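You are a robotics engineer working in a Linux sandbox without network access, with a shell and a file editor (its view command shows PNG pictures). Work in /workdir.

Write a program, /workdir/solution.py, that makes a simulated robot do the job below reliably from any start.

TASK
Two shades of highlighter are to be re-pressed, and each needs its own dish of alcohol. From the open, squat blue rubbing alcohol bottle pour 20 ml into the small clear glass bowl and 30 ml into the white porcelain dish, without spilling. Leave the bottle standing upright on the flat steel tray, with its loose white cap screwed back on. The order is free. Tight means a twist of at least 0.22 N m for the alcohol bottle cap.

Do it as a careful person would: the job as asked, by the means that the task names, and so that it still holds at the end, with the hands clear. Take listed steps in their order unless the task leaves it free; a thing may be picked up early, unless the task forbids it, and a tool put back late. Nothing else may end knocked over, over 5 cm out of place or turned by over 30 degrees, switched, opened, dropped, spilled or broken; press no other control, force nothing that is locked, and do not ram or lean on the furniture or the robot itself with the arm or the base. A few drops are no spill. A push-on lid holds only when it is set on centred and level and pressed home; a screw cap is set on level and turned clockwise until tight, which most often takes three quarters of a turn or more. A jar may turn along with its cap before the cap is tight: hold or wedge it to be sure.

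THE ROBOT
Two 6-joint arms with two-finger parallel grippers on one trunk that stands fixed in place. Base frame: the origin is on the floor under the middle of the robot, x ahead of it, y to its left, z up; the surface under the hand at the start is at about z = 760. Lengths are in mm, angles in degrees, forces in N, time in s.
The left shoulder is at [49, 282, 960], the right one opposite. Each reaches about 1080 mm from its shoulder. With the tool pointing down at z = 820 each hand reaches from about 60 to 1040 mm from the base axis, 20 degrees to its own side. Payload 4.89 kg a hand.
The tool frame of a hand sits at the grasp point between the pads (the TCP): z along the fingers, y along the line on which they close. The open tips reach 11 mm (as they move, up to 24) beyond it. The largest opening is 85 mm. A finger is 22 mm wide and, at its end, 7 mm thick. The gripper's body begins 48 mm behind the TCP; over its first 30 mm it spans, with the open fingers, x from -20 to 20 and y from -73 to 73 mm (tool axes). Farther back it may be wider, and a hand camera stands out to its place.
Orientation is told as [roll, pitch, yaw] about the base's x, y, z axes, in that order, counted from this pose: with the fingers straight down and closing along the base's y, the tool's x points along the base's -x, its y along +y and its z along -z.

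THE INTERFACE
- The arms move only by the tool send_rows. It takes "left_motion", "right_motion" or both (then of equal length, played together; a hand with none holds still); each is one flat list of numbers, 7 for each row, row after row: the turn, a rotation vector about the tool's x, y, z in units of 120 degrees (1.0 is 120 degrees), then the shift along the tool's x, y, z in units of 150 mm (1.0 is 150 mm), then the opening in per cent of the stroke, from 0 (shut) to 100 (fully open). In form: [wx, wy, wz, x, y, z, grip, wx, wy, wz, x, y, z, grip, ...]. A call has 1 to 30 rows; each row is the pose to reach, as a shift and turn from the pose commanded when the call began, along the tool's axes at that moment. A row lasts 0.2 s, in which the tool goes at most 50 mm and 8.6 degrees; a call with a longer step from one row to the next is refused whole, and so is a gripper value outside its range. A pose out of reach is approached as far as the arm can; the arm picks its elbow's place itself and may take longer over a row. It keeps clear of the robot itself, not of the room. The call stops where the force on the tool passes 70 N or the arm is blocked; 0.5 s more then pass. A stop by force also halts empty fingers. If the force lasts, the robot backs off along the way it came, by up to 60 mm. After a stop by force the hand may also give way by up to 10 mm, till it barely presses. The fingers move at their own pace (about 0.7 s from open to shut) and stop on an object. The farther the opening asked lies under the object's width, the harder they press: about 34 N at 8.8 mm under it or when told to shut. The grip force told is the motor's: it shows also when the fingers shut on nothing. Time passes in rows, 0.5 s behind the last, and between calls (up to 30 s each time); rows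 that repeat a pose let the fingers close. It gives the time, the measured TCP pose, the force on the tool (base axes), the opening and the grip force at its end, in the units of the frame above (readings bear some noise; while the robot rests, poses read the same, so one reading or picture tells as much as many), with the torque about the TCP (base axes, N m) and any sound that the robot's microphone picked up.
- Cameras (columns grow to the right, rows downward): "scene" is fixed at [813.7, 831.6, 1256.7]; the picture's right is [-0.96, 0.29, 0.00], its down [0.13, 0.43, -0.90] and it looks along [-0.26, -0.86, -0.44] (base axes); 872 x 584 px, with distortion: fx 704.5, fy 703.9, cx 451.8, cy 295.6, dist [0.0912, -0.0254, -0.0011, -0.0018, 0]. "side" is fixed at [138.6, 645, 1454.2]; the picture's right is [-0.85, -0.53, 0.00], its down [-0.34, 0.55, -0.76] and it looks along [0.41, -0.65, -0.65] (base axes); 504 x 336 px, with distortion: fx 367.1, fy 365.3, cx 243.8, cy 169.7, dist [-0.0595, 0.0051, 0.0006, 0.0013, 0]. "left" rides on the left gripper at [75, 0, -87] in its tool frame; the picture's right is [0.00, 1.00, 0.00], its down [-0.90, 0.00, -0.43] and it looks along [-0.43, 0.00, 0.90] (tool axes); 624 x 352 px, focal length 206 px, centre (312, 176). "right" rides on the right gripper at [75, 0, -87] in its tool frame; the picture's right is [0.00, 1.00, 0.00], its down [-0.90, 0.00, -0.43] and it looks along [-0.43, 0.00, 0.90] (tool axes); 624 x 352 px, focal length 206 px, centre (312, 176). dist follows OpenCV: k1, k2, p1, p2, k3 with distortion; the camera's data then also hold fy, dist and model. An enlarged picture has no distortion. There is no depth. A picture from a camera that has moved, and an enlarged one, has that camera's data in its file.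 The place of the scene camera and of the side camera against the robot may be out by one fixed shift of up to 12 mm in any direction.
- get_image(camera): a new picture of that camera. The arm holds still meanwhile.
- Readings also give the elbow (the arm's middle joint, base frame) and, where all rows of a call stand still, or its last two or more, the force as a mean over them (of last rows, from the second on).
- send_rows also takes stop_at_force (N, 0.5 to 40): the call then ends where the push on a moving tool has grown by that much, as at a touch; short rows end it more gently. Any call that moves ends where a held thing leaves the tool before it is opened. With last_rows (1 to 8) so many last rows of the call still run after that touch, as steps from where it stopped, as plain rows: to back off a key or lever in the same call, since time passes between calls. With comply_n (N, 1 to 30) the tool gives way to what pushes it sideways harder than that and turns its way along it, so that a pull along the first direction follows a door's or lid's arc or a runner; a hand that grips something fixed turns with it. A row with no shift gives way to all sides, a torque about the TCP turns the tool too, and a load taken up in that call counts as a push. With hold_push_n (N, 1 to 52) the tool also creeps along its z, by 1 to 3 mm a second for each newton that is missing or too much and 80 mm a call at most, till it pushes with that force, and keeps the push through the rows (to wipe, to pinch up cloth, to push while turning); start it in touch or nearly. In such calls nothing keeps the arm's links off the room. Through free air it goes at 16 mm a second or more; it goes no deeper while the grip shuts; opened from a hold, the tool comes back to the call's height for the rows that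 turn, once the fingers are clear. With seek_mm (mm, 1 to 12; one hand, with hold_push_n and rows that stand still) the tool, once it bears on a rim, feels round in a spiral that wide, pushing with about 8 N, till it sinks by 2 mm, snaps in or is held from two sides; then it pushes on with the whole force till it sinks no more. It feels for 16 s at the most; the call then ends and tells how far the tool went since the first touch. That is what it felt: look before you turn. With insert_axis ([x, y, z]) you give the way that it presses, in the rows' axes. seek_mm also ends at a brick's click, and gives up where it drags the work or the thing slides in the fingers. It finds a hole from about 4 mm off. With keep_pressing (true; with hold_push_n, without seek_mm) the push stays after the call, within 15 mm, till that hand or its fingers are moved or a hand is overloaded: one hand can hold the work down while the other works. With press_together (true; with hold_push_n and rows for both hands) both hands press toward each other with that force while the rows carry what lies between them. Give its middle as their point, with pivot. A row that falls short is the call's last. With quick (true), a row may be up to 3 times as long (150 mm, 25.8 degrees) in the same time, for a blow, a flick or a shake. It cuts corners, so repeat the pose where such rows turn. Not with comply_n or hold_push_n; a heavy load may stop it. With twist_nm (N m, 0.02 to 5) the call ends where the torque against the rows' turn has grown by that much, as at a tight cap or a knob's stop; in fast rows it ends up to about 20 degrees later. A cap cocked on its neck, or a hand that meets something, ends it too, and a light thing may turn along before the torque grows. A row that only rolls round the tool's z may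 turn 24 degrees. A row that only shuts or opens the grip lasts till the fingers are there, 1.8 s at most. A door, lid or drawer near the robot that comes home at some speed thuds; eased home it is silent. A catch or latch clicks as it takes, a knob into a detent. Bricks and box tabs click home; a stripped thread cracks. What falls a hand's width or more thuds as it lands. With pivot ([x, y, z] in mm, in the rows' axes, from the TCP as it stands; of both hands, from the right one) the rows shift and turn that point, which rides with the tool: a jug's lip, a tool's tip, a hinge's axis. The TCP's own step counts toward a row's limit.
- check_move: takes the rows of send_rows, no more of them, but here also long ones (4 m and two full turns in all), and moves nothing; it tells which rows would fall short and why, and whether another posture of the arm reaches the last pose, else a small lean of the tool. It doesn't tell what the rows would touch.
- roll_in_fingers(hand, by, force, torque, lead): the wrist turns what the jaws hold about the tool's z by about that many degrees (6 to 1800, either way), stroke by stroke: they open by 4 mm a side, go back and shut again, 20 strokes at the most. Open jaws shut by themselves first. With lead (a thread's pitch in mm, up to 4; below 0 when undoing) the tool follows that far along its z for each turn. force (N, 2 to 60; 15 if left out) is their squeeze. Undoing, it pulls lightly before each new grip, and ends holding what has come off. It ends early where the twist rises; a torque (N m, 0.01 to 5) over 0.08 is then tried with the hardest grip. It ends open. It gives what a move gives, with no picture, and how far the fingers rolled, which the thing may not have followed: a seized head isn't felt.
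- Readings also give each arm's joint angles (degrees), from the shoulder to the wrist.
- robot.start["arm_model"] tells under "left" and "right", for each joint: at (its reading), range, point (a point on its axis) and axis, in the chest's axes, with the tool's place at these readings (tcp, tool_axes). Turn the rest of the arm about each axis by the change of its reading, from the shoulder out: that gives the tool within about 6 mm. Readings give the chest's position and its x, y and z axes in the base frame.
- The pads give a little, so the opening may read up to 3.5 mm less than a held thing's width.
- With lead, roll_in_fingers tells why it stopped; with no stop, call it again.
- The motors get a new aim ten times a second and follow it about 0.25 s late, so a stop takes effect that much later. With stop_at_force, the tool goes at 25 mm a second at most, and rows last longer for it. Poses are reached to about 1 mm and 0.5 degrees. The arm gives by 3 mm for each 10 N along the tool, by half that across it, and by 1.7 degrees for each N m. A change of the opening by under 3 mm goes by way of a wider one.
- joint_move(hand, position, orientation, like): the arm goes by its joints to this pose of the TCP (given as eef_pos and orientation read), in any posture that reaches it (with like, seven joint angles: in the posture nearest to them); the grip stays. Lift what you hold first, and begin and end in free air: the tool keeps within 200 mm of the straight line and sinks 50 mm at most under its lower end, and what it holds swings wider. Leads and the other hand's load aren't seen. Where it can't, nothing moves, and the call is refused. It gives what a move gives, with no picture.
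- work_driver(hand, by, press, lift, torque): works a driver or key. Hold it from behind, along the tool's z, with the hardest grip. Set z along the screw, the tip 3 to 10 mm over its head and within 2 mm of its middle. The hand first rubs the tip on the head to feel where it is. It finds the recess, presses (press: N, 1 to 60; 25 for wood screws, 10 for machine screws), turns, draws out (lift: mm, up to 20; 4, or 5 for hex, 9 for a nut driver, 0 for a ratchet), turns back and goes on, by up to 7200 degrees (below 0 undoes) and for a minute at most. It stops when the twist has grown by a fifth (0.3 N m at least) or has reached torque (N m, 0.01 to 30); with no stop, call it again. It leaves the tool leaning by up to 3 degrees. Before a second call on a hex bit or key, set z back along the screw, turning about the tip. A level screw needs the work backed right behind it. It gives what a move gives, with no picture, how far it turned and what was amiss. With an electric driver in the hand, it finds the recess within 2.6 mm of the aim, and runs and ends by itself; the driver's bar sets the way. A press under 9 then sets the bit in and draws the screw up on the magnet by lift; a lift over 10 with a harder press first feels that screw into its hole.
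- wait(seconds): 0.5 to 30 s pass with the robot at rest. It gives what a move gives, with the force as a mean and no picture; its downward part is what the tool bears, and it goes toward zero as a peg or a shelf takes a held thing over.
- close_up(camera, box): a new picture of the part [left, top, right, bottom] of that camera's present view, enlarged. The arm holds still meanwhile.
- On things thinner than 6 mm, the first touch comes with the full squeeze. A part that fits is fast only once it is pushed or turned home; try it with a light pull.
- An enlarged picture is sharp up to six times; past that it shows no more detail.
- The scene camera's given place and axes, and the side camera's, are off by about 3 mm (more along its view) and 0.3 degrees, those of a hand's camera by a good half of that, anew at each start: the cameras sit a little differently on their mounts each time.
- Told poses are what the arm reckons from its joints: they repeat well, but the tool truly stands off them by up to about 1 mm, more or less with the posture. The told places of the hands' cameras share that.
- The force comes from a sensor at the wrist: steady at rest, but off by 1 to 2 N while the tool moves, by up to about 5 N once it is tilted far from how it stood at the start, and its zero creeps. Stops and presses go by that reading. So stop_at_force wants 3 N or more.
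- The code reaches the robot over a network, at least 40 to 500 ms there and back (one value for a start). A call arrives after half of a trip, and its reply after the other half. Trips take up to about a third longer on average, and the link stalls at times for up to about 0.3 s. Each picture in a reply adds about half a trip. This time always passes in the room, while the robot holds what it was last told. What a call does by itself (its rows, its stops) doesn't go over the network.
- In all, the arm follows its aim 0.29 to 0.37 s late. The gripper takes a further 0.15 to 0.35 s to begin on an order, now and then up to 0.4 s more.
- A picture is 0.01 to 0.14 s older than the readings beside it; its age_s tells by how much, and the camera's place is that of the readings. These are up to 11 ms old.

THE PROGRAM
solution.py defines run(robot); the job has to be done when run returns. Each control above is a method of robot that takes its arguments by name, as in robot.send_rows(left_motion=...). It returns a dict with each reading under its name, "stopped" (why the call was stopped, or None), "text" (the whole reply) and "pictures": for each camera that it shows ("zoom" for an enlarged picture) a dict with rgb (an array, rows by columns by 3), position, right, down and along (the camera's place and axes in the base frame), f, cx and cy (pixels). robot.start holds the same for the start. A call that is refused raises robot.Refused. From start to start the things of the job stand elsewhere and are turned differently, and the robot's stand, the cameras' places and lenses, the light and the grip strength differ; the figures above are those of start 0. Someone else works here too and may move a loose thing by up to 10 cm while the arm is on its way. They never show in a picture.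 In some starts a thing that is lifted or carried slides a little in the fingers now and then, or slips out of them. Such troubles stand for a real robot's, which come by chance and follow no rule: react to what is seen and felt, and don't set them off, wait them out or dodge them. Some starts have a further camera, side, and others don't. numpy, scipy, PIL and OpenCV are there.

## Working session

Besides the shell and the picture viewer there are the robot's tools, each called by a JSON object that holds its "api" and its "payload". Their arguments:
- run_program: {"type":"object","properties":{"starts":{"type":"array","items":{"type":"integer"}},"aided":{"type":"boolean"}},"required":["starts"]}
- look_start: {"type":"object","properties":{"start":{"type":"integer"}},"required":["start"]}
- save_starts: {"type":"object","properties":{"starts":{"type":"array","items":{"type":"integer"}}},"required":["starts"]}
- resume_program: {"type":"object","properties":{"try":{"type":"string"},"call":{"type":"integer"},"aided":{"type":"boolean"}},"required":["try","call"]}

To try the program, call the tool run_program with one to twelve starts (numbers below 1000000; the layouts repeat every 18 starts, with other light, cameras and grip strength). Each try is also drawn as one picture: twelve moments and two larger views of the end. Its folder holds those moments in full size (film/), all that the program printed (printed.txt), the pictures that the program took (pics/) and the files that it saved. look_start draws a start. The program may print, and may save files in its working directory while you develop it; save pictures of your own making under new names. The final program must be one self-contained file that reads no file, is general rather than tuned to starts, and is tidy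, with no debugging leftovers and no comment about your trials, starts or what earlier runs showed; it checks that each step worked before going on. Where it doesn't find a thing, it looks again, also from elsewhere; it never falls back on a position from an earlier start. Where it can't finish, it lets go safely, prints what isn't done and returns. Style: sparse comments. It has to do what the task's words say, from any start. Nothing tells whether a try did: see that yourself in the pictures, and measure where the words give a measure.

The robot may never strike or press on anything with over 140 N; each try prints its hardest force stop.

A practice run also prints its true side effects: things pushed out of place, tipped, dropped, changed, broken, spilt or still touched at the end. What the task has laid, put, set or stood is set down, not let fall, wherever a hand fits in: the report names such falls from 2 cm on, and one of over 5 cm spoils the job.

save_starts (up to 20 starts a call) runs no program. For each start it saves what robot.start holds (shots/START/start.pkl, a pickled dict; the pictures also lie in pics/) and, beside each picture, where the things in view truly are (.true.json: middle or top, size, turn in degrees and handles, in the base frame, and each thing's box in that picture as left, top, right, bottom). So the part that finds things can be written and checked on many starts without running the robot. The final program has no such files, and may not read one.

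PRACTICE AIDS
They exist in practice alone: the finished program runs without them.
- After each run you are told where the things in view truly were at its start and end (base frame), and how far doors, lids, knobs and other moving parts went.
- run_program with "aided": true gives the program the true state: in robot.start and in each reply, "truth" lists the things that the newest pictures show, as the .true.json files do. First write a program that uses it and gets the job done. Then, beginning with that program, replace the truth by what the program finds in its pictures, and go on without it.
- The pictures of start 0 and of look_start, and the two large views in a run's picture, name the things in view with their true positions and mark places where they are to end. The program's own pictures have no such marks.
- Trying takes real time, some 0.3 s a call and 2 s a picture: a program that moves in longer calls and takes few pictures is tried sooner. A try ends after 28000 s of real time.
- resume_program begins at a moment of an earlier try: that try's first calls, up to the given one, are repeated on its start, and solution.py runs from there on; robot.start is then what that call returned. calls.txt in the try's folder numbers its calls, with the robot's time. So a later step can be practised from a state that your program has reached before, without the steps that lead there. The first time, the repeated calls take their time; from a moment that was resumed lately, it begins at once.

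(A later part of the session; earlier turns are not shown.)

```bash
cd /workdir && cat p_see.py
```

```text
BENCH = (240, -620), (1140, 620)
TABLE_TINT = np.array([0.22, 0.0, -0.15])


def paleness(pic):
    """High on white, lower on the brown table, in shadow and on coloured things."""
    colour = log_colour(pic)
    return colour[..., 1] - 2.5 * np.abs(colour[..., 0] - colour[..., 1] + 0.02)


def redness(pic, blur=1.0):
    colour = log_colour(pic, blur)
    return colour[..., 0] - colour[..., 1]


def white_balance(pic):
    """The gains that take a camera's colour cast out, from the brown table."""
    colour = log_colour(pic).reshape(-1, 3)
    tint = colour - colour[:, 1:2]
    brown = (np.abs(tint - TABLE_TINT) < 0.12).all(1)
    return np.exp(TABLE_TINT - np.median(tint[brown], 0)) if brown.mean() > 0.03 else np.ones(3)


def lens_place(pic):
    """The hand camera's place in the tool frame, from the outline of the open fingertips."""
    def outline(place):
        view = dict(aimed(pic, np.eye(3)), position=place)
        pixels, normals = [], []
        for mirror in ([1, 1, 1], [1, -1, 1]):
            inside = project(view, np.multiply(mirror, [0, 47, -8]))
            for ends in FINGER_EDGES * mirror:
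                edge = project(view, np.linspace(*ends, 12))
                normal = unit(edge[-1] - edge[0])[::-1] * [1, -1]
                pixels.append(edge)
                normals.append(np.tile(normal * np.sign(normal @ (edge[0] - inside)), (12, 1)))
        return np.concatenate(pixels), np.concatenate(normals)

    darkness = -np.sqrt(cv2.GaussianBlur(pic["rgb"].astype(np.float32), (0, 0), 0.6).mean(2)) / 8
    place, share = fit_outline(darkness, outline, CAMERA_AT, (7, 3, 2))
    return place if share > 0.7 else CAMERA_AT


def above_fingers(pic):
    return dict(pic, rgb=pic["rgb"][:205])


class Area:
    """A grid on the table, on which pictures are laid as if seen from above."""

    def __init__(self, low, high, cell):
        self.low, self.cell = np.array(low[:2], float), cell
        self.x, self.y = np.meshgrid(*[np.arange(low[i], high[i], cell) for i in (0, 1)], indexing="ij")

    @classmethod
    def around(cls, place, reach, cell=2.0):
        return cls(place[:2] - reach, place[:2] + reach, cell)

    def view(self, pic, image, z):
        return sample(image, project(pic, np.stack([self.x, self.y, np.full_like(self.x, z)], -1)))

    def at(self, grid, points):
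        cells = np.clip(((points[:, :2] - self.low) / self.cell).round(), 0, np.array(grid.shape) - 1)
        return grid[tuple(cells.astype(int).T)]

    def offsets(self, reach):
        steps = np.arange(-int(reach / self.cell), int(reach / self.cell) + 1) * self.cell
        return np.meshgrid(steps, steps, indexing="ij")

    def sectors(self, inner, outer, count):
        x, y = self.offsets(outer)
        which = (np.arctan2(y, x) / (2 * np.pi) * count).round() % count
        return [(np.hypot(x, y) >= inner) & (np.hypot(x, y) <= outer) & (which == k) for k in range(count)]

    def peaks(self, score, z):
        """Places and their scores, the best first."""
        while True:
            at = np.unravel_index(score.argmax(), score.shape)
            yield np.array([self.x[at], self.y[at], z]), score[at]
            score = np.where(np.hypot(self.x - self.x[at], self.y - self.y[at]) < 40, -1, score)


def mean_over(image, mask):
    """The mean under the mask at each cell; NaN where little of it is seen."""
    kernel = (mask / mask.sum()).astype(np.float32)
    total, seen = [cv2.filter2D(part.astype(np.float32), -1, kernel, borderType=cv2.BORDER_CONSTANT)
                   for part in (np.nan_to_num(image), np.isfinite(image))]
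    return np.where(seen > 0.6, total / np.maximum(seen, 0.6), np.nan)


def weak_third(parts):
    return np.sort(np.nan_to_num(parts), 0)[1:len(parts) // 3 + 1].mean(0)


def bottle_score(pic, area, thing):
    colour = log_colour(pic)
    teal = (np.clip((colour[..., 1] - colour[..., 0] - 0.09) / 0.07, 0, 1)
            * np.clip((0.13 - np.abs(colour[..., 1] - colour[..., 2])) / 0.05, 0, 1))
    body, neck = [area.view(pic, teal, thing.top - depth) for depth in (31, 4)]
    inside = weak_third([mean_over(body, s) for s in area.sectors(8, 26, 9)])
    outside = np.nan_to_num([mean_over(body, s) for s in area.sectors(44, 52, 9)]).mean(0)
    return inside * (0.4 + 0.6 * mean_over(neck, area.sectors(0, 13, 1)[0])) * (1 - outside)


def white_disc_score(pic, area, thing):
    pale, r = area.view(pic, paleness(pic), thing.top), thing.radius
    bands = zip(area.sectors(r - 7, r - 1, 12), area.sectors(r + 2, r + 8, 12))
    return weak_third([mean_over(pale, a) - mean_over(pale, b) for a, b in bands])


def glass_rim_score(pic, area, thing):
    dx, dy = np.gradient(area.view(pic, brightness(pic, 0.6), thing.top - 1), area.cell)
    power = dx * dx + dy * dy + 0.012 ** 2
    twice = (dx * dx - dy * dy) / power, 2 * dx * dy / power
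    parts = []
    for k, sector in enumerate(area.sectors(thing.radius - 5, thing.radius + 1, 18)):
        angle = np.radians(40 * k)
        parts.append(mean_over(twice[0] * np.cos(angle) + twice[1] * np.sin(angle), sector))
    return np.sort(np.nan_to_num(parts), 0)[1:14].mean(0)


def off_table(pics, area, z):
    """From 0 on the bare brown top to 1 on other things, by most of the views."""
    views = []
    for pic in pics:
        light = brightness(pic)
        grey = np.where(light > np.median(light) - 0.7, np.clip((0.15 - redness(pic)) / 0.09, 0, 1), np.nan)
        views.append(area.view(pic, grey, z))
    return np.ma.median(np.ma.masked_invalid(views), 0).filled(np.nan)


def tray_score(pics, area):
    covered = off_table(pics, area, TRAY.top - 3)
    x, y = area.offsets(115)
    scores = []
    for yaw in range(0, 180, 5):
        u, v = np.tensordot(turn(UP, -yaw)[:2, :2], [x, y], 1)
        beyond = np.maximum(np.abs(u) - TRAY_SIZE[0] / 2, np.abs(v) - TRAY_SIZE[1] / 2)
        which = np.floor(np.arctan2(v / TRAY_SIZE[1], u / TRAY_SIZE[0]) / np.pi * 4) % 8
        parts = [mean_over(covered, (which == k) & (np.abs(beyond + 7) < 5))
                 - mean_over(covered, (which == k) & (np.abs(beyond - 7) < 5)) for k in range(8)]
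        scores.append(np.nan_to_num(parts).mean(0) * np.nan_to_num(mean_over(covered, beyond < -4)) ** 2)
    return np.max(scores, 0)


def on_tray(pic, place):
    """Whether there is steel, not table, round the near side of the bottle's foot."""
    angles = azimuth_of(pic["position"] - place) + np.arange(-100, 101, 4)
    around = [ring(at_height(place, TRAY_FLOOR), BOTTLE.radius + gap, angles) for gap in (4, 6, 8)]
    return (sample(redness(pic), project(pic, np.array(around))) > 0.14).mean() < 0.25


def spot(thing, pics, near=None, reach=125.0):
    """Where the pictures may show a thing, near a place or anywhere: places and scores, the best first."""
    cell = {TRAY: 4.0, BOTTLE: 3.0}.get(thing, 2.0 if near is None else 1.0)
    area = Area(*BENCH, cell) if near is None else Area.around(near, reach + thing.radius + 16, cell)
    if thing is TRAY:
        score = tray_score(pics, area)
    else:
        scorer = {BOTTLE: bottle_score, BOWL: glass_rim_score}.get(thing, white_disc_score)
        score = np.sort(np.nan_to_num([scorer(pic, area, thing) for pic in pics]), 0)[-2:].mean(0)
    if near is not None:
        score[np.hypot(area.x - near[0], area.y - near[1]) > reach] = -1
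    return area.peaks(score, thing.top)


def fit_circle(pic, feature, centre, axis, radius, reaches, level=False):
    """A circle's middle and axis from a guess, and the share of its edge that fits."""
    first = unit(np.cross(axis, pic["right"]))
    tips = np.radians([first, np.cross(first, axis)])

    def posed(q):
        return (centre + [*q, 0], axis) if level else (centre + q[:3], unit(axis + q[3:] @ tips))

    scale = pic["f"] / ((centre - pic["position"]) @ pic["along"])
    q, share = fit_outline(feature, lambda q: circle_outline(pic, posed(q)[0], radius, posed(q)[1]),
                           np.zeros(2 if level else 5), np.array(reaches) * scale + 1, least=0.01)
    return (*posed(q), share)


def fit_mouth(pic, centre, axis, level=False):
    """The bottle's mouth, from the edge of the dark opening anywhere in a close-up."""
    colour = log_colour(pic, 1.0)
    red = colour[..., 0] - colour[..., 1]
    light = colour[..., 1] - 6 * np.maximum(red + 0.1, 0)
    scale = pic["f"] / ((centre - pic["position"]) @ pic["along"])
    shrink = max(scale / 2.5, 1)
    small, teal = [cv2.resize(part, None, fx=1 / shrink, fy=1 / shrink, interpolation=cv2.INTER_AREA)
                   for part in (light, np.clip((-0.03 - red) / 0.07, 0, 1))]

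    def moved(image, by):
        return cv2.warpAffine(image, np.c_[np.eye(2), -by / shrink], image.shape[::-1])

    best = (-np.inf, centre, axis)
    for nearer in (1.0,) if level else (0.88, 0.94, 1.0, 1.06, 1.12):
        for pitch in (0,) if level else (-16, -8, 0, 8, 16):
            guess = pic["position"] + (centre - pic["position"]) * nearer, turn(pic["right"], pitch) @ axis
            pixels, normals = circle_outline(pic, guess[0], MOUTH_RADIUS, guess[1])
            middle, score = pixels.mean(0), 0
            for point, mm in zip(pixels[::3] - middle, normals[::3] * scale):
                step = moved(small, point + 0.45 * mm) - moved(small, point - 0.9 * mm)
                score += np.clip(step, -0.1, 0.25) * moved(teal, point - 0.5 * mm) * moved(teal, point + 0.3 * mm)
            if score.max() > best[0]:
                at = (np.array(np.unravel_index(score.argmax(), score.shape))[::-1] + 0.5) * shrink - 0.5
                place = guess[0] + (at - middle) @ [pic["right"], pic["down"]] * nearer / scale
                if level:
                    ray = place - pic["position"]
                    place = pic["position"] + ray * (centre - pic["position"])[2] / ray[2]
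                best = (score.max(), place, guess[1])
    return fit_circle(pic, -light, *best[1:], MOUTH_RADIUS, (0.8, 0.5, 0.3), level)


def covered_depth(pic, mouth):
    """How far below the mouth the cap hides the near side of the neck."""
    angles = azimuth_of(pic["position"] - mouth) + np.arange(-20, 21, 4)
    depths = np.arange(0, 16, 0.5)
    neck = np.array([ring(mouth - depth * UP, NECK_RADIUS, angles) for depth in depths])
    blue = (sample(redness(pic), project(pic, neck)) < -0.08).mean(1) > 0.5
    return depths[blue.argmax()] if blue.any() else depths[-1]


def unrolled(pic, image, centre, angles, radii):
    """The image round a level circle, by angle and radius, smoothed along the circle."""
    points = centre + radii[:, None] * ring(np.zeros(3), 1, angles)[:, None]
    strips = sample(image, project(pic, points))
    seen = np.isfinite(strips).all(axis=tuple(range(1, strips.ndim)))
    return ndimage.gaussian_filter1d(np.nan_to_num(strips), 3, axis=0), ndimage.minimum_filter1d(seen, 13)


def fit_rim(pic, vessel, place):
    """A vessel's middle, from the outermost edge along the far side of its rim."""
    colour, centre, share = log_colour(pic), at_height(place, vessel.top - 1), 0.0
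    for reach in (4.0, 2.0, 1.2):
        angles = azimuth_of(centre - pic["position"]) + np.arange(-120, 121.0)
        offsets = np.arange(-reach, reach + 2.6, 0.125)
        strips, seen = unrolled(pic, colour, centre, angles, vessel.radius + offsets)
        edge = np.linalg.norm(np.gradient(strips, 0.125, axis=1), axis=2)
        edge = np.log(edge + 0.04)
        beyond = ndimage.uniform_filter1d(edge, 15, axis=1)
        score = edge[:, :-20] - beyond[:, 13:-7]
        found, seen = offsets[score.argmax(1)], seen & (score.max(1) > 0.4)
        if seen.sum() < 60:
            return centre, 0.0
        ways = ring(np.zeros(3), 1, angles)[seen, :2]
        shift = np.zeros(2)
        for loss in ("soft_l1", "cauchy"):
            fit = least_squares(lambda q: ways @ q - found[seen], shift, loss=loss, f_scale=0.3)
            shift = fit.x
        centre, share = centre + [*shift, 0], (np.abs(fit.fun) < 0.7).sum() / len(angles)
    return centre, share
```

```bash
cd /workdir && cat p_job.py
```

```text
# ---------------------------------------------------------------- the job

# x, y to either side, z and forward lean of the hands while they look over the bench.
STATIONS = ((450, 200, 1080, 0), (650, 200, 1060, 0), (780, 150, 1040, 22))
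CAP_GRIP = 27.0  # the TCP over the cap's lower edge
SEAT_DEPTH, TWIST, STROKE = 9.0, 0.35, 100


class Job:
    def __init__(self, robot):
        self.arms = [Arm(robot, "left"), Arm(robot, "right")]
        self.places = {}
        self.surveys = 0
        self.clutter = None
        self.carrier = self.capper = None  # the arms that have the bottle and the cap
        self.hold = Hold()
        self.way_back = []
        self.flow = Flow()
        self.ahead = [DISH, BOWL, TRAY]

    def other(self, arm):
        return self.arms[arm is self.arms[0]]

    # Finding things

    def place(self, thing):
        if thing not in self.places:
            self.survey()
        if thing not in self.places:
            raise Trouble(f"the {thing.name} was not found")
        return self.places[thing]

    def moved(self, thing, pic=None):
        """Notes a thing's new place if the picture shows it; else it will be searched for."""
        old = self.places.pop(thing)
        if pic is not None:
            place, score = next(spot(thing, [pic], old))
            if score > thing.sure and apart(place, old) > 8:
                self.places[thing] = place
        return Trouble(f"the {thing.name} is not where it was")

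    def survey(self):
        for arm in self.arms:
            if arm.flipped or arm.aim[0][2] < 1000:
                self.rest(arm, flipped=arm is self.carrier)
        free = [arm for arm in self.arms if arm is not self.carrier]
        aside = (0, 70, -50)[self.surveys % 3]
        self.surveys += 1
        pics = []
        for x, y, z, lean in STATIONS:
            for arm, side in ((free[0], 1), (free[-1], -1)):
                arm.follow([leaning_pose([x + aside / 2, side * (y + aside), z], lean)])
                pics.append(above_fingers(arm.picture()))
        for thing in (BOTTLE, DISH, CAP, TRAY):
            if thing not in self.places:
                place, score = next(spot(thing, pics))
                if score > thing.sure:
                    self.places[thing] = place
        if BOWL not in self.places:
            self.pick_out_bowl(pics, free)
        area = Area(*BENCH, 4.0)
        covered = np.nan_to_num(off_table(pics, area, TABLE + 8)) > 0.6
        for thing, place in self.places.items():
            if thing is not BOWL:
                covered &= np.hypot(area.x - place[0], area.y - place[1]) > thing.radius * 1.1 + 18
        self.clutter = area, ndimage.binary_dilation(covered, iterations=4)
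        for arm in free:
            arm.follow([down_pose([560, arm.side * 250, 1080], 180)])

    def pick_out_bowl(self, pics, free):
        """Glass is faint, so each likely place gets a closer look."""
        likely = (place for place, _ in spot(BOWL, pics)
                  if all(apart(place, known) > 65 for known in self.places.values()))
        for place in islice(likely, 6):
            arm, side = (free[0], 1) if place[1] > 0 else (free[-1], -1)
            x = np.clip(place[0] - 120, 450, 780)
            arm.follow([leaning_pose([x, side * 150, 1040], np.clip((place[0] - x - 40) / 5, 0, 35))])
            found = self.rim(arm, BOWL, place)
            if found is not None:
                self.places[BOWL] = found
                return

    def rim(self, arm, vessel, place):
        """A vessel's exact middle if it is near the place, else None."""
        pic = arm.close_up(at_height(place, vessel.top), vessel.radius + 22)
        rough, score = next(spot(vessel, [pic], place, 16))
        if score > vessel.sure:
            centre, share = fit_rim(pic, vessel, rough)
            if share > 0.5:
                return at_height(centre, vessel.top)
        return None

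    def crowding(self, points, beside):
        """A cost for bringing the points near other things."""
        cost = 0.0
        for thing, place in self.places.items():
            if thing not in (beside, TRAY) and not (thing is BOTTLE and self.carrier):
                near = np.hypot(*(points - place)[:, :2].T) < thing.radius + 12
                cost += 12 * (points[near, 2] < thing.top + 8).any()
        area, covered = self.clutter
        low = points[points[:, 2] < TABLE + 66]
        if len(low):
            cost += 4 * min(10 * area.at(covered, low).mean(), 1)
        return cost

    # Getting about

    def rest(self, arm, flipped):
        """Takes a hand up and out to its own side, into the wrist posture wanted."""
        pan = arm.side * 55
        hold = self.hold if arm is self.carrier else Hold()
        point, mouth = [at_height(arm.base + out * heading(pan), z) for out, z in ((520, 1090), (580, 1100))]
        arm.travel(at_height(arm.aim[0], max(arm.aim[0][2], 950)), mm=30)
        arm.follow(swing(arm, hold, mouth, pan) if arm.flipped else glide(arm, point, pan + 180))
        if arm.flipped != flipped:
            arm.repose(*(upright_pose(hold, mouth, pan) if flipped else down_pose(point, pan + 180)), flipped)

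    def carry(self, poses):
        """Takes the bottle to the first pose round the shoulder, and on through the others."""
        arm, (p, r) = self.carrier, poses[0]
        arm.follow(swing(arm, self.hold, p + r @ self.hold.mouth, azimuth_of(r @ self.hold.axes[:, 0])) + poses)

    # The bottle

    def mouth(self, arm, place, radius=30.0):
        """The mouth of the standing bottle if it is near the place, else None."""
        pic = arm.close_up(place, radius)
        centre, axis, share = fit_mouth(pic, place, UP)
        if share < 0.6 or angle_between(axis, UP) > 6 or abs(centre[2] - place[2]) > 8:
            return None
        ray = centre - pic["position"]
        return pic["position"] + ray * (place - pic["position"])[2] / ray[2]

    def grip_bottle(self, arm, azimuth):
        """Shuts the fingers round the standing bottle; returns its mouth."""
        place = self.place(BOTTLE)
        p, r = hover_pose(place, azimuth, 60)
        arm.follow(swing(arm, Hold(), p + r @ Hold().mouth, azimuth) + [hover_pose(place, azimuth)] * 2, grip=100)
        found, score = next(spot(BOTTLE, [arm.picture()], place, 150))
        mouth = self.mouth(arm, at_height(found, place[2]), 45) if score > BOTTLE.sure else None
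        if mouth is None:
            raise self.moved(BOTTLE)
        self.places[BOTTLE] = mouth
        if apart(mouth, place) > 30:
            raise Trouble("the bottle is not where it was")
        for short, options in ((62, {"mm": 30}), (0, {"mm": 12, "stop_at_force": 6})):
            p, r = upright_pose(Hold(), mouth, azimuth)
            arm.travel(p - short * heading(azimuth) + short / 10 * UP, r, rest=1, **options)
            seen = self.mouth(arm, mouth)
            if seen is None:
                raise self.moved(BOTTLE, arm.picture())
            mouth = self.places[BOTTLE] = seen
        arm.trim(*upright_pose(Hold(), mouth, azimuth))
        arm.fingers(0)
        if not arm.holds(2 * BOTTLE.radius):
            raise Trouble("the fingers missed the bottle")
        return mouth

    def cost_of(self, arm, hold, thing):
        if thing not in self.places:
            return 0.0
        if thing in (BOTTLE, TRAY):
            return best_side(arm, hold, self.places[thing], self.crowding).cost
        return best_stance(arm, hold, self.places[thing], thing, self.crowding).cost

    def take_bottle(self, goal):
        """Has the bottle well held, in a hand that can bring it to the goal."""
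        self.place(goal)
        if self.carrier:
            self.measure_hold()
            if goal is TRAY or self.hold.slid < 11:
                if np.isfinite(self.cost_of(self.carrier, self.hold, goal)):
                    return self.carrier
            self.stand_bottle(self.places[BOTTLE])
        place = self.place(BOTTLE)
        costs = [self.cost_of(arm, Hold(), BOTTLE) + self.cost_of(arm, Hold(), goal)
                 + sum(min(self.cost_of(arm, Hold(), thing), 30) for thing in self.ahead if thing is not goal)
                 - 3 * arm.flipped for arm in self.arms]
        if not np.isfinite(min(costs)):
            raise Trouble(f"no hand can bring the bottle to the {goal.name}")
        arm = self.arms[int(np.argmin(costs))]
        self.rest(self.other(arm), flipped=False)
        if not arm.flipped:
            self.rest(arm, flipped=True)
        mouth = self.grip_bottle(arm, best_side(arm, Hold(), place, self.crowding).azimuth)
        self.carrier, self.hold = arm, Hold()
        arm.follow([(arm.aim[0] + rise * UP, arm.aim[1]) for rise in (5, 12, CARRY - mouth[2])], mm=18)
        self.measure_hold()
        return arm

    def measure_hold(self):
        """The bottle may slide and turn in the fingers."""
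        arm = self.carrier
        if not arm.holds(2 * BOTTLE.radius):
            raise Trouble("the bottle slipped out")
        for radius in (28, 45):
            p, r = arm.pose
            mouth, axis = p + r @ self.hold.mouth, r @ self.hold.axes[:, 2]
            mouth, axis, share = fit_mouth(arm.close_up(mouth, radius, axis), mouth, axis)
            if share > 0.6:
                x, _, z = r.T @ axis
                self.hold = Hold(np.degrees(np.arctan2(-z, x)), r.T @ (mouth - p))
                return
        raise Trouble("the bottle's mouth can't be seen")

    def stand_bottle(self, place):
        """Sets the bottle down so that its mouth comes to the place; returns the hand's picture of it."""
        arm = self.carrier
        side = best_side(arm, self.hold.for_standing(), place, self.crowding)
        if not np.isfinite(side.cost):
            raise Trouble("the place for the bottle is out of reach")
        self.carry([upright_pose(self.hold, at_height(place, CARRY), side.azimuth)] * 2)
        self.measure_hold()
        hold = self.hold.for_standing()
        p, r = upright_pose(hold, place, side.azimuth)
        p = p + 36 * np.sin(np.radians(hold.pitch - self.hold.pitch)) * UP
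        arm.travel(p + 26 * UP, r, mm=20, degrees=4)
        touched = arm.go(p - 7 * UP, mm=3, stop_at_force=4)
        self.measure_hold()
        p, r = arm.pose
        gap = (p + (self.hold.mouth + BOTTLE_POINTS @ self.hold.axes.T) @ r.T)[:, 2].min() + BOTTLE_HEIGHT - place[2]
        if not touched or gap > 4.5:
            raise Trouble("the bottle found no flat place to stand")
        self.places[BOTTLE], self.carrier = place, None
        self.leave_bottle(arm, side.azimuth)
        mouth = self.mouth(arm, place, 45)
        if mouth is None:
            raise self.moved(BOTTLE, arm.picture())
        self.places[BOTTLE] = mouth
        return arm.picture()

    def leave_bottle(self, arm, azimuth):
        arm.fingers(85)
        back = arm.aim[0] - 55 * heading(azimuth) + 12 * UP, arm.aim[1]
        arm.follow([back], mm=15)
        arm.follow([hover_pose(self.places[BOTTLE], azimuth)] * 2)

    # Pouring

    def pour(self, vessel):
        arm = self.take_bottle(vessel)
        place = self.places[vessel]
        stance = best_stance(arm, self.hold, place, vessel, self.crowding)
        way = way_to_look(self.hold, place, stance)
        self.carry(way[:1])
        self.way_back = way[::-1]
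        arm.follow(way + way[-1:])
        place = self.rim(arm, vessel, place)
        if place is None:
            raise self.moved(vessel, arm.picture())
        self.places[vessel] = place
        self.fill(vessel, stance)
        self.way_back = []
        arm.follow(way[-1:], mm=15, degrees=4)
        arm.follow(way[::-1])
        self.ahead.remove(vessel)

    def fill(self, vessel, stance):
        """Pours in measured steps, each a little short of what is missing."""
        arm = self.carrier
        for _ in range(9):
            self.measure_hold()
            ready = self.flow.ready_tilt()
            arm.follow([pouring_pose(self.hold, self.places[vessel], stance, vessel, ready)] * 2, mm=15, degrees=4)
            tilt = self.next_tilt(vessel, self.volume(vessel))
            if tilt is None:
                return
            self.measure_hold()
            arm.follow([pouring_pose(self.hold, self.places[vessel], stance, vessel, t)
                        for t in tilts_of_a_pour(ready, tilt)])
        raise Trouble("the bottle gave too little")

    # Standing and closing

    def put_on_tray(self):
        self.take_bottle(TRAY)
        try:
            pic = self.stand_bottle(at_height(self.places[TRAY], TRAY_FLOOR + BOTTLE_HEIGHT))
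        except Trouble:
            self.places.pop(TRAY)
            raise
        if not on_tray(pic, self.places[BOTTLE]):
            raise self.moved(TRAY)
        self.ahead.remove(TRAY)

    def closing_stances(self, place):
        """Which hand holds the bottle from where, and how the other stands over it."""
        options = []
        for holder in self.arms:
            capper = self.other(holder)
            line = unit(at_height(place - capper.base, 0))
            for side in sides(holder, Hold(), place, self.crowding):
                wrist = place - holder.hand * heading(side.azimuth)
                room = holder.side * np.cross(line, wrist - capper.base)[2]
                for azimuth in (side.azimuth, side.azimuth + 180):
                    poses = [down_pose(place + z * UP, azimuth + a) for z in (10, 100) for a in range(-50, 51, 10)]
                    cost = side.cost + capper.strain(poses, False) + max(220 - room, 0) / 25
                    if room > 110 and np.isfinite(cost):
                        options.append((cost, holder, side.azimuth, azimuth))
        if not options:
            raise Trouble("the hands can't both reach the bottle")
        return min(options, key=lambda option: option[0])[1:]

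    def take_cap(self, arm):
        place = self.place(CAP)

        def cost(azimuth):
            poses = [down_pose(at_height(place, z), azimuth + a) for z in (TABLE + CAP_GRIP, 930) for a in (0, 45, 90)]
            points = np.concatenate([p + HAND * [1, 0.75, 1] @ r.T for p, r in poses[:3]])
            return arm.strain(poses, False) + self.crowding(points, CAP) + angle_between(
                heading(azimuth + 45), at_height(arm.base - place, 0)) / 90

        azimuth = min(range(0, 360, 15), key=cost)
        hover = at_height(place, 930) + 30 * heading(azimuth)
        arm.follow(glide(arm, at_height(hover, 1000), azimuth) + [down_pose(hover, azimuth)] * 2, grip=70)
        for z in (TABLE + 60, TABLE + CAP_GRIP):
            found, score = next(spot(CAP, [arm.close_up(place, 40)], place, 14))
            if score < CAP.sure:
                raise self.moved(CAP, above_fingers(arm.picture()))
            place = self.places[CAP] = found
            options = {"mm": 10, "stop_at_force": 6} if z < TABLE + 60 else {}
            arm.travel(*down_pose(at_height(place, z), azimuth), rest=1, **options)
        # Two grips at right angles centre it in the hand.
        arm.fingers(0)
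        arm.fingers(50)
        arm.play([down_pose(arm.aim[0], azimuth + a) for a in (22.5, 45, 67.5, 90)])
        arm.fingers(0)
        if not arm.holds(2 * CAP.radius):
            raise Trouble("the fingers missed the cap")
        self.capper = arm
        arm.follow([(arm.aim[0] + rise * UP, arm.aim[1]) for rise in (8, 190)], mm=30)

    def close_bottle(self):
        holder, side, azimuth = self.closing_stances(self.place(BOTTLE))
        capper = self.other(holder)
        for arm in sorted(self.arms, key=lambda arm: not arm.flipped):
            self.rest(arm, flipped=arm is holder)
        self.take_cap(capper)
        pan = capper.side * 40
        capper.follow(glide(capper, at_height(capper.base + 520 * heading(pan), 1000), pan + 180))
        mouth = self.grip_bottle(holder, side)
        self.seat_cap(capper, holder, mouth, azimuth)
        self.screw_cap(capper, holder, mouth, azimuth)
        capper.fingers(56)
        self.rest(capper, flipped=False)
        self.leave_bottle(holder, side)

    def seat_cap(self, capper, holder, mouth, azimuth):
        mouth = self.mouth(holder, mouth)
        if mouth is None:
            raise self.moved(BOTTLE)
        over = mouth + (CAP_GRIP + 10) * UP
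        capper.follow(glide(capper, at_height(over, 1000), azimuth) + [down_pose(over, azimuth)] * 2, mm=30)
        capper.trim(*down_pose(over, azimuth))
        capper.go(over - (SEAT_DEPTH + 17) * UP, mm=3, stop_at_force=5)
        if not capper.holds(2 * CAP.radius):
            raise Trouble("the cap slipped out")
        if not self.cap_is_on(holder, mouth, SEAT_DEPTH - 2):
            capper.play([capper.aim] * 3, hold_push_n=8, seek_mm=5)
            if not self.cap_is_on(holder, mouth, SEAT_DEPTH - 2):
                raise Trouble("the cap would not go over the neck")
        self.capper = None

    def cap_is_on(self, holder, mouth, depth):
        return covered_depth(holder.close_up(mouth - 6 * UP, 36), mouth) >= depth

    def screw_cap(self, capper, holder, mouth, azimuth):
        """Each stroke begins with open fingers, which lets the cap settle level."""
        p = at_height(capper.aim[0], mouth[2] + CAP_GRIP - SEAT_DEPTH - 4)
        first = azimuth + STROKE / 2
        for _ in range(8):
            capper.fingers(46)
            capper.follow(glide(capper, p, first))
            capper.fingers(0)
            if not capper.holds(2 * CAP.radius):
                raise Trouble("the cap left the neck")
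            capper.play([down_pose(p, first - a) for a in range(10, STROKE + 1, 10)], hold_push_n=5, twist_nm=TWIST)
            if abs(capper.reading("wrist_torque")[2]) > 0.28:
                capper.fingers(46)
                capper.follow(glide(capper, p, azimuth))
                if self.cap_is_on(holder, mouth, SEAT_DEPTH + 2):
                    return
                raise Trouble("the cap is tight but not home")
        raise Trouble("the cap does not tighten")

    # When something goes wrong

    def recover(self):
        """Rights the bottle if it is held, puts the cap back, and lifts empty hands clear."""
        way, self.way_back = self.way_back, []
        if self.carrier and not self.carrier.holds(2 * BOTTLE.radius):
            self.carrier = None
        if self.capper and not self.capper.holds(2 * CAP.radius):
            self.capper = None
        for arm in sorted(self.arms, key=lambda arm: arm.flipped):
            if arm is self.carrier:
                tilts = [angle_between(r @ self.hold.axes[:, 2], UP) for _, r in [arm.aim] + way]
                way = [pose for pose, tilt in zip(way, tilts[1:]) if tilt < tilts[0]]
                arm.follow(way or [(at_height(arm.aim[0], max(arm.aim[0][2], CARRY - 57)), arm.aim[1])], mm=20)
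            elif arm.aim[0][2] < 950:
                if arm is not self.capper:
                    arm.fingers(85 if arm.flipped else 56)
                arm.travel(at_height(arm.aim[0], 960), mm=20)
        if self.capper:
            arm, place = self.capper, self.places[CAP]
            self.rest(self.other(arm), self.other(arm).flipped)
            azimuth = azimuth_of(arm.base - place)
            arm.follow(glide(arm, at_height(place, 1000), azimuth) + [down_pose(at_height(place, TABLE + 50), azimuth)])
            arm.go(at_height(place, TABLE + CAP_GRIP - 3), mm=3, stop_at_force=4)
            arm.fingers(56)
            self.capper = None
            arm.travel(at_height(place, 980))

    def finish(self):
        if self.carrier:
            self.stand_bottle(self.places[BOTTLE])
        for arm in sorted(self.arms, key=lambda arm: arm.flipped):
            self.rest(arm, arm.flipped)


def attempt(job, robot, step, tries=6):
    """Runs a step till it works; returns what stood in the way if it never does."""
    for _ in range(tries):
        try:
            step()
            return None
        except (Trouble, robot.Refused) as trouble:
            why = trouble
            print(f"Trying again: {why}")
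        try:
            job.recover()
        except (Trouble, robot.Refused) as trouble:
            print(f"Could not back off: {trouble}")
    return why


def run(robot):
    job = Job(robot)
    for what, step in (("30 ml in the porcelain dish", lambda: job.pour(DISH)),
                       ("20 ml in the glass bowl", lambda: job.pour(BOWL)),
                       ("the bottle on the tray", job.put_on_tray),
                       ("the cap screwed tight", job.close_bottle),
                       ("the hands clear", job.finish)):
        why = attempt(job, robot, step)
        if why:
            print(f"Not done: {what} ({why})")
```

```bash
cd /workdir && cat d_log.py d_cal.py lib.py
```

```text
# dev logging: pictures with truth -> log.pkl, events -> notes.txt
import pickle, sys, traceback
LOG, NOTES, TRUTH, NOW = [], [], {}, {'t': 0}
NAMES = {'rubbing alcohol bottle': 'bottle', 'porcelain mixing dish': 'dish', 'small glass bowl': 'bowl', 'drying tray': 'tray', 'alcohol bottle cap': 'cap'}
np.set_printoptions(precision=1, suppress=True, linewidth=200)
def say(*a): NOTES.append('%6.1f ' % NOW['t'] + ' '.join(('%.2f' % x if isinstance(x, (float, np.floating)) else str(x)) for x in a))
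def note(r):
    NOW['t'] = r.get('t', NOW['t']); NOW['fresh'] = []
    for t in r.get('truth', []):
        if 'centre' in t and t['name'] in NAMES:
            k = NAMES[t['name']]; old = TRUTH.get(k); TRUTH[k] = dict(t); NOW['fresh'].append(k)
            if old and k != 'bottle' and apart(old['centre'], t['centre']) > 3 and t['centre'][2] < 800 and old['centre'][2] < 800: say('TRUTH moved', k, old['centre'], t['centre'])
    return r
class Spy:
    def __init__(s, robot): s.robot = robot; note(robot.start)
    def __getattr__(s, k): return getattr(s.robot, k)
    def get_image(s, **k): return note(s.robot.get_image(**k))
    def close_up(s, **k): return note(s.robot.close_up(**k))
    def joint_move(s, **k): r = note(s.robot.joint_move(**k)); say('joint_move', k['hand'], r[k['hand'] + '_joint angles']); return r
    def send_rows(s, **k):
        r = note(s.robot.send_rows(**k)); n = 'left' if 'left_motion' in k else 'right'
        odd = [l[:230] for l in r['text'].split('\n') if not l.startswith(('left_', 'right_', 'chest', 't:')) and 'allow' not in l and l.strip()]
        if odd or len(k) > 1 or r[n + '_gripper_width'] != NOW.get(n, 0) and abs(r[n + '_gripper_width'] - NOW.get(n, 0)) > .5:
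            say(n, [x for x in k if 'motion' not in x], r[n + '_eef_pos'], r[n + '_orientation'], 'F', r[n + '_force'], 'Tz', r[n + '_wrist_torque'][2], 'w', r[n + '_gripper_width'], r[n + '_gripper_force'], odd or '')
        NOW[n] = r[n + '_gripper_width']
        return r
def _pictured(f):
    def g(arm, *a, **k):
        pic = f(arm, *a, **k); fr = sys._getframe(1)
        LOG.append(dict(tag=fr.f_code.co_name + ('' if a else ' wide'), by=fr.f_back.f_code.co_name, pic=dict(pic, rgb=np.clip(pic['rgb'] + .5, 0, 255).astype(np.uint8)), pose=arm.pose, arm=arm.name, t=NOW['t'], truth={k: dict(v) for k, v in TRUTH.items()}, fresh=list(NOW['fresh']), args=a))
        return pic
    return g
Arm.picture, Arm.close_up = _pictured(Arm.picture), _pictured(Arm.close_up)
def true_at(k): return np.array(TRUTH[k]['centre']) if k in TRUTH else np.zeros(3)
_spot, _fit_mouth, _fit_rim, _covered, _on_tray = spot, fit_mouth, fit_rim, covered_depth, on_tray
def spot(thing, pics, near=None, reach=125.0):
    for p, s in _spot(thing, pics, near, reach):
        say('#%d' % (len(LOG) - 1), 'spot', thing.name, (p - true_at(thing.name))[:2], s); yield p, s
def fit_mouth(pic, c, ax, *a):
    m, axis, sh = _fit_mouth(pic, c, ax, *a); say('#%d' % (len(LOG) - 1), 'mouth', m - 51.5 * axis - true_at('bottle'), 'tilt', angle_between(axis, UP), TRUTH.get('bottle', {}).get('tilt'), 'share', sh, 'at', m); return m, axis, sh
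def fit_rim(pic, v, p):
    c, sh = _fit_rim(pic, v, p); say('   rim', v.name, (c - true_at(v.name))[:2], sh); return c, sh
def covered_depth(pic, m):
    d = _covered(pic, m); say('#%d' % (len(LOG) - 1), 'covered', d, 'cap', true_at('cap') - m); return d
def on_tray(pic, p):
    d = _on_tray(pic, p); say('#%d' % (len(LOG) - 1), 'on tray', d, true_at('bottle') - true_at('tray')); return d
def _told(name, after=None):
    f = getattr(Job, name)
    def g(job, *a):
        say('>', name, *[getattr(x, 'name', x) for x in a])
        try: r = f(job, *a)
        except Exception as e: say('!', name, repr(e)[:300]); raise
        if after: say('  ', after(job, r))
        return r
    setattr(Job, name, g)
for _n in ('survey', 'grip_bottle', 'stand_bottle', 'pour', 'fill', 'take_cap', 'seat_cap', 'screw_cap', 'recover', 'close_bottle'): _told(_n)
_measure = Job.measure_hold
def measure_hold(job):
    _measure(job); NOTES[-1] += ' HOLD pitch %.1f slid %s' % (job.hold.pitch, job.hold.mouth - job.hold.plain); LOG[-1]['hold'] = (job.hold.pitch, job.hold.mouth)
Job.measure_hold = measure_hold
_init = Job.__init__
def _keep_job(job, robot): NOW['job'] = job; _init(job, robot)
Job.__init__ = _keep_job
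_run = run
def after_run(job): pass
def run(robot):
    try:
        _run(Spy(robot)); after_run(NOW['job'])
    except Exception: print(traceback.format_exc()[-700:])
    finally:
        pickle.dump(LOG, open('log.pkl', 'wb')); open('notes.txt', 'w').write('\n'.join(NOTES))


def volume(job, v):
    pic = job.carrier.close_up(job.places[v], v.radius + 7); LOG[-1].update(vessel=v.name, place=job.places[v], tops=list(job.__dict__.setdefault('tops', [])))
    return 0
def next_tilt(job, v, vol):
    if 'rng' not in job.__dict__: job.rng = np.random.default_rng(int(abs(job.arms[0].robot.start['left_eef_pos'][0] * 10 + job.arms[0].robot.start['right_eef_pos'][1] * 1000)))
    n = sum(1 for k, _ in job.tops if k == v.name)
    if n >= (4 if v is DISH else 3): return None
    top = 83.5 + job.rng.uniform(0, 2.5) if not job.tops else job.tops[-1][1] + (job.rng.uniform(0.8, 2.8) if n == 0 else job.rng.uniform(0, 1.9))
    job.tops.append((v.name, top)); job.flow.onset = top - 1; say('TOP', v.name, top)
    return top
Job.volume, Job.next_tilt = volume, next_tilt
def after_run(job):
    layout = int(true_at('tray')[0] + 0.5)
    v = DISH if job.rng.uniform() < 0.5 else BOWL
    p = true_at(v.name); print('dump', v.name, [round(t, 1) for _, t in job.tops])
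    arm = min(job.arms, key=lambda a: apart(a.base, p)); job.rest(arm, False)
    az = azimuth_of(p - arm.base) + 180
    arm.follow(glide(arm, at_height(p, 1000), az) + [down_pose(at_height(p, 900) + 10 * heading(az), az)] * 2, grip=100)
    arm.close_up(at_height(p, v.top), v.radius + 7); LOG[-1].update(vessel=v.name, place=at_height(p, v.top), tops=list(job.tops)); p = true_at(v.name)
    arm.travel(at_height(p, 830)); arm.trim(*down_pose(at_height(p, 830), az)); arm.go(at_height(p, v.top - 3), mm=8, stop_at_force=10, rest=1); arm.fingers(0)
    arm.travel(at_height(p, 1000), mm=15)
    pan = arm.side * -25; q = at_height(arm.base + 680 * heading(pan), 1000); arm.follow(glide(arm, q, pan + 180), mm=25)
    r = arm.aim[1]; arm.follow([(q, turn(heading(pan + 90), -a) @ r) for a in [*range(5, 121, 5)] + [120] * 20])
    arm.close_up(q, 45, arm.aim[1][:, 2])
from dev import *
import time, types, warnings
warnings.filterwarnings('ignore')
exec(''.join(open('/workdir/'+f).read() for f in ('p_core.py','p_things.py','p_plan.py','p_fit.py','p_see.py','p_pour.py')))
def start_of(i): return pickle.load(open(f'/workdir/shots/{i}/start.pkl','rb'))
def places_of(i):
    T=true_of(i); g=lambda n: np.array(T[n].get('centre',T[n].get('top')))
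    P=dict(bottle=g('rubbing alcohol bottle'),dish=g('porcelain mixing dish'),bowl=g('small glass bowl'),tray=g('drying tray')); P['cap']=P['bowl']-[385,219,13]; P['yaw']=T['drying tray']['yaw']
    return P
import re
def log_of(r): return pickle.load(open(f'/workdir/runs/{r}/log.pkl','rb'))
def entries(runs, pat):
    for r in runs:
        for k,e in enumerate(log_of(r)):
            if re.fullmatch(pat,e['tag']): yield r,k,e
def draw(pic,*curves,w=None,text=''):
    a=pic['rgb'].copy()
    for c,col in zip(curves,((255,0,0),(0,255,0),(255,255,0),(0,255,255))):
        for x,y in c: 
            if 0<=x<a.shape[1]-.5 and 0<=y<a.shape[0]-.5: cv2.circle(a,(int(round(x)),int(round(y))),1,col,-1)
    if w: a=cv2.resize(a,(w,int(w*a.shape[0]/a.shape[1])),interpolation=cv2.INTER_AREA)
    cv2.putText(a,text,(2,12),0,.42,(255,255,0))
    return a
```

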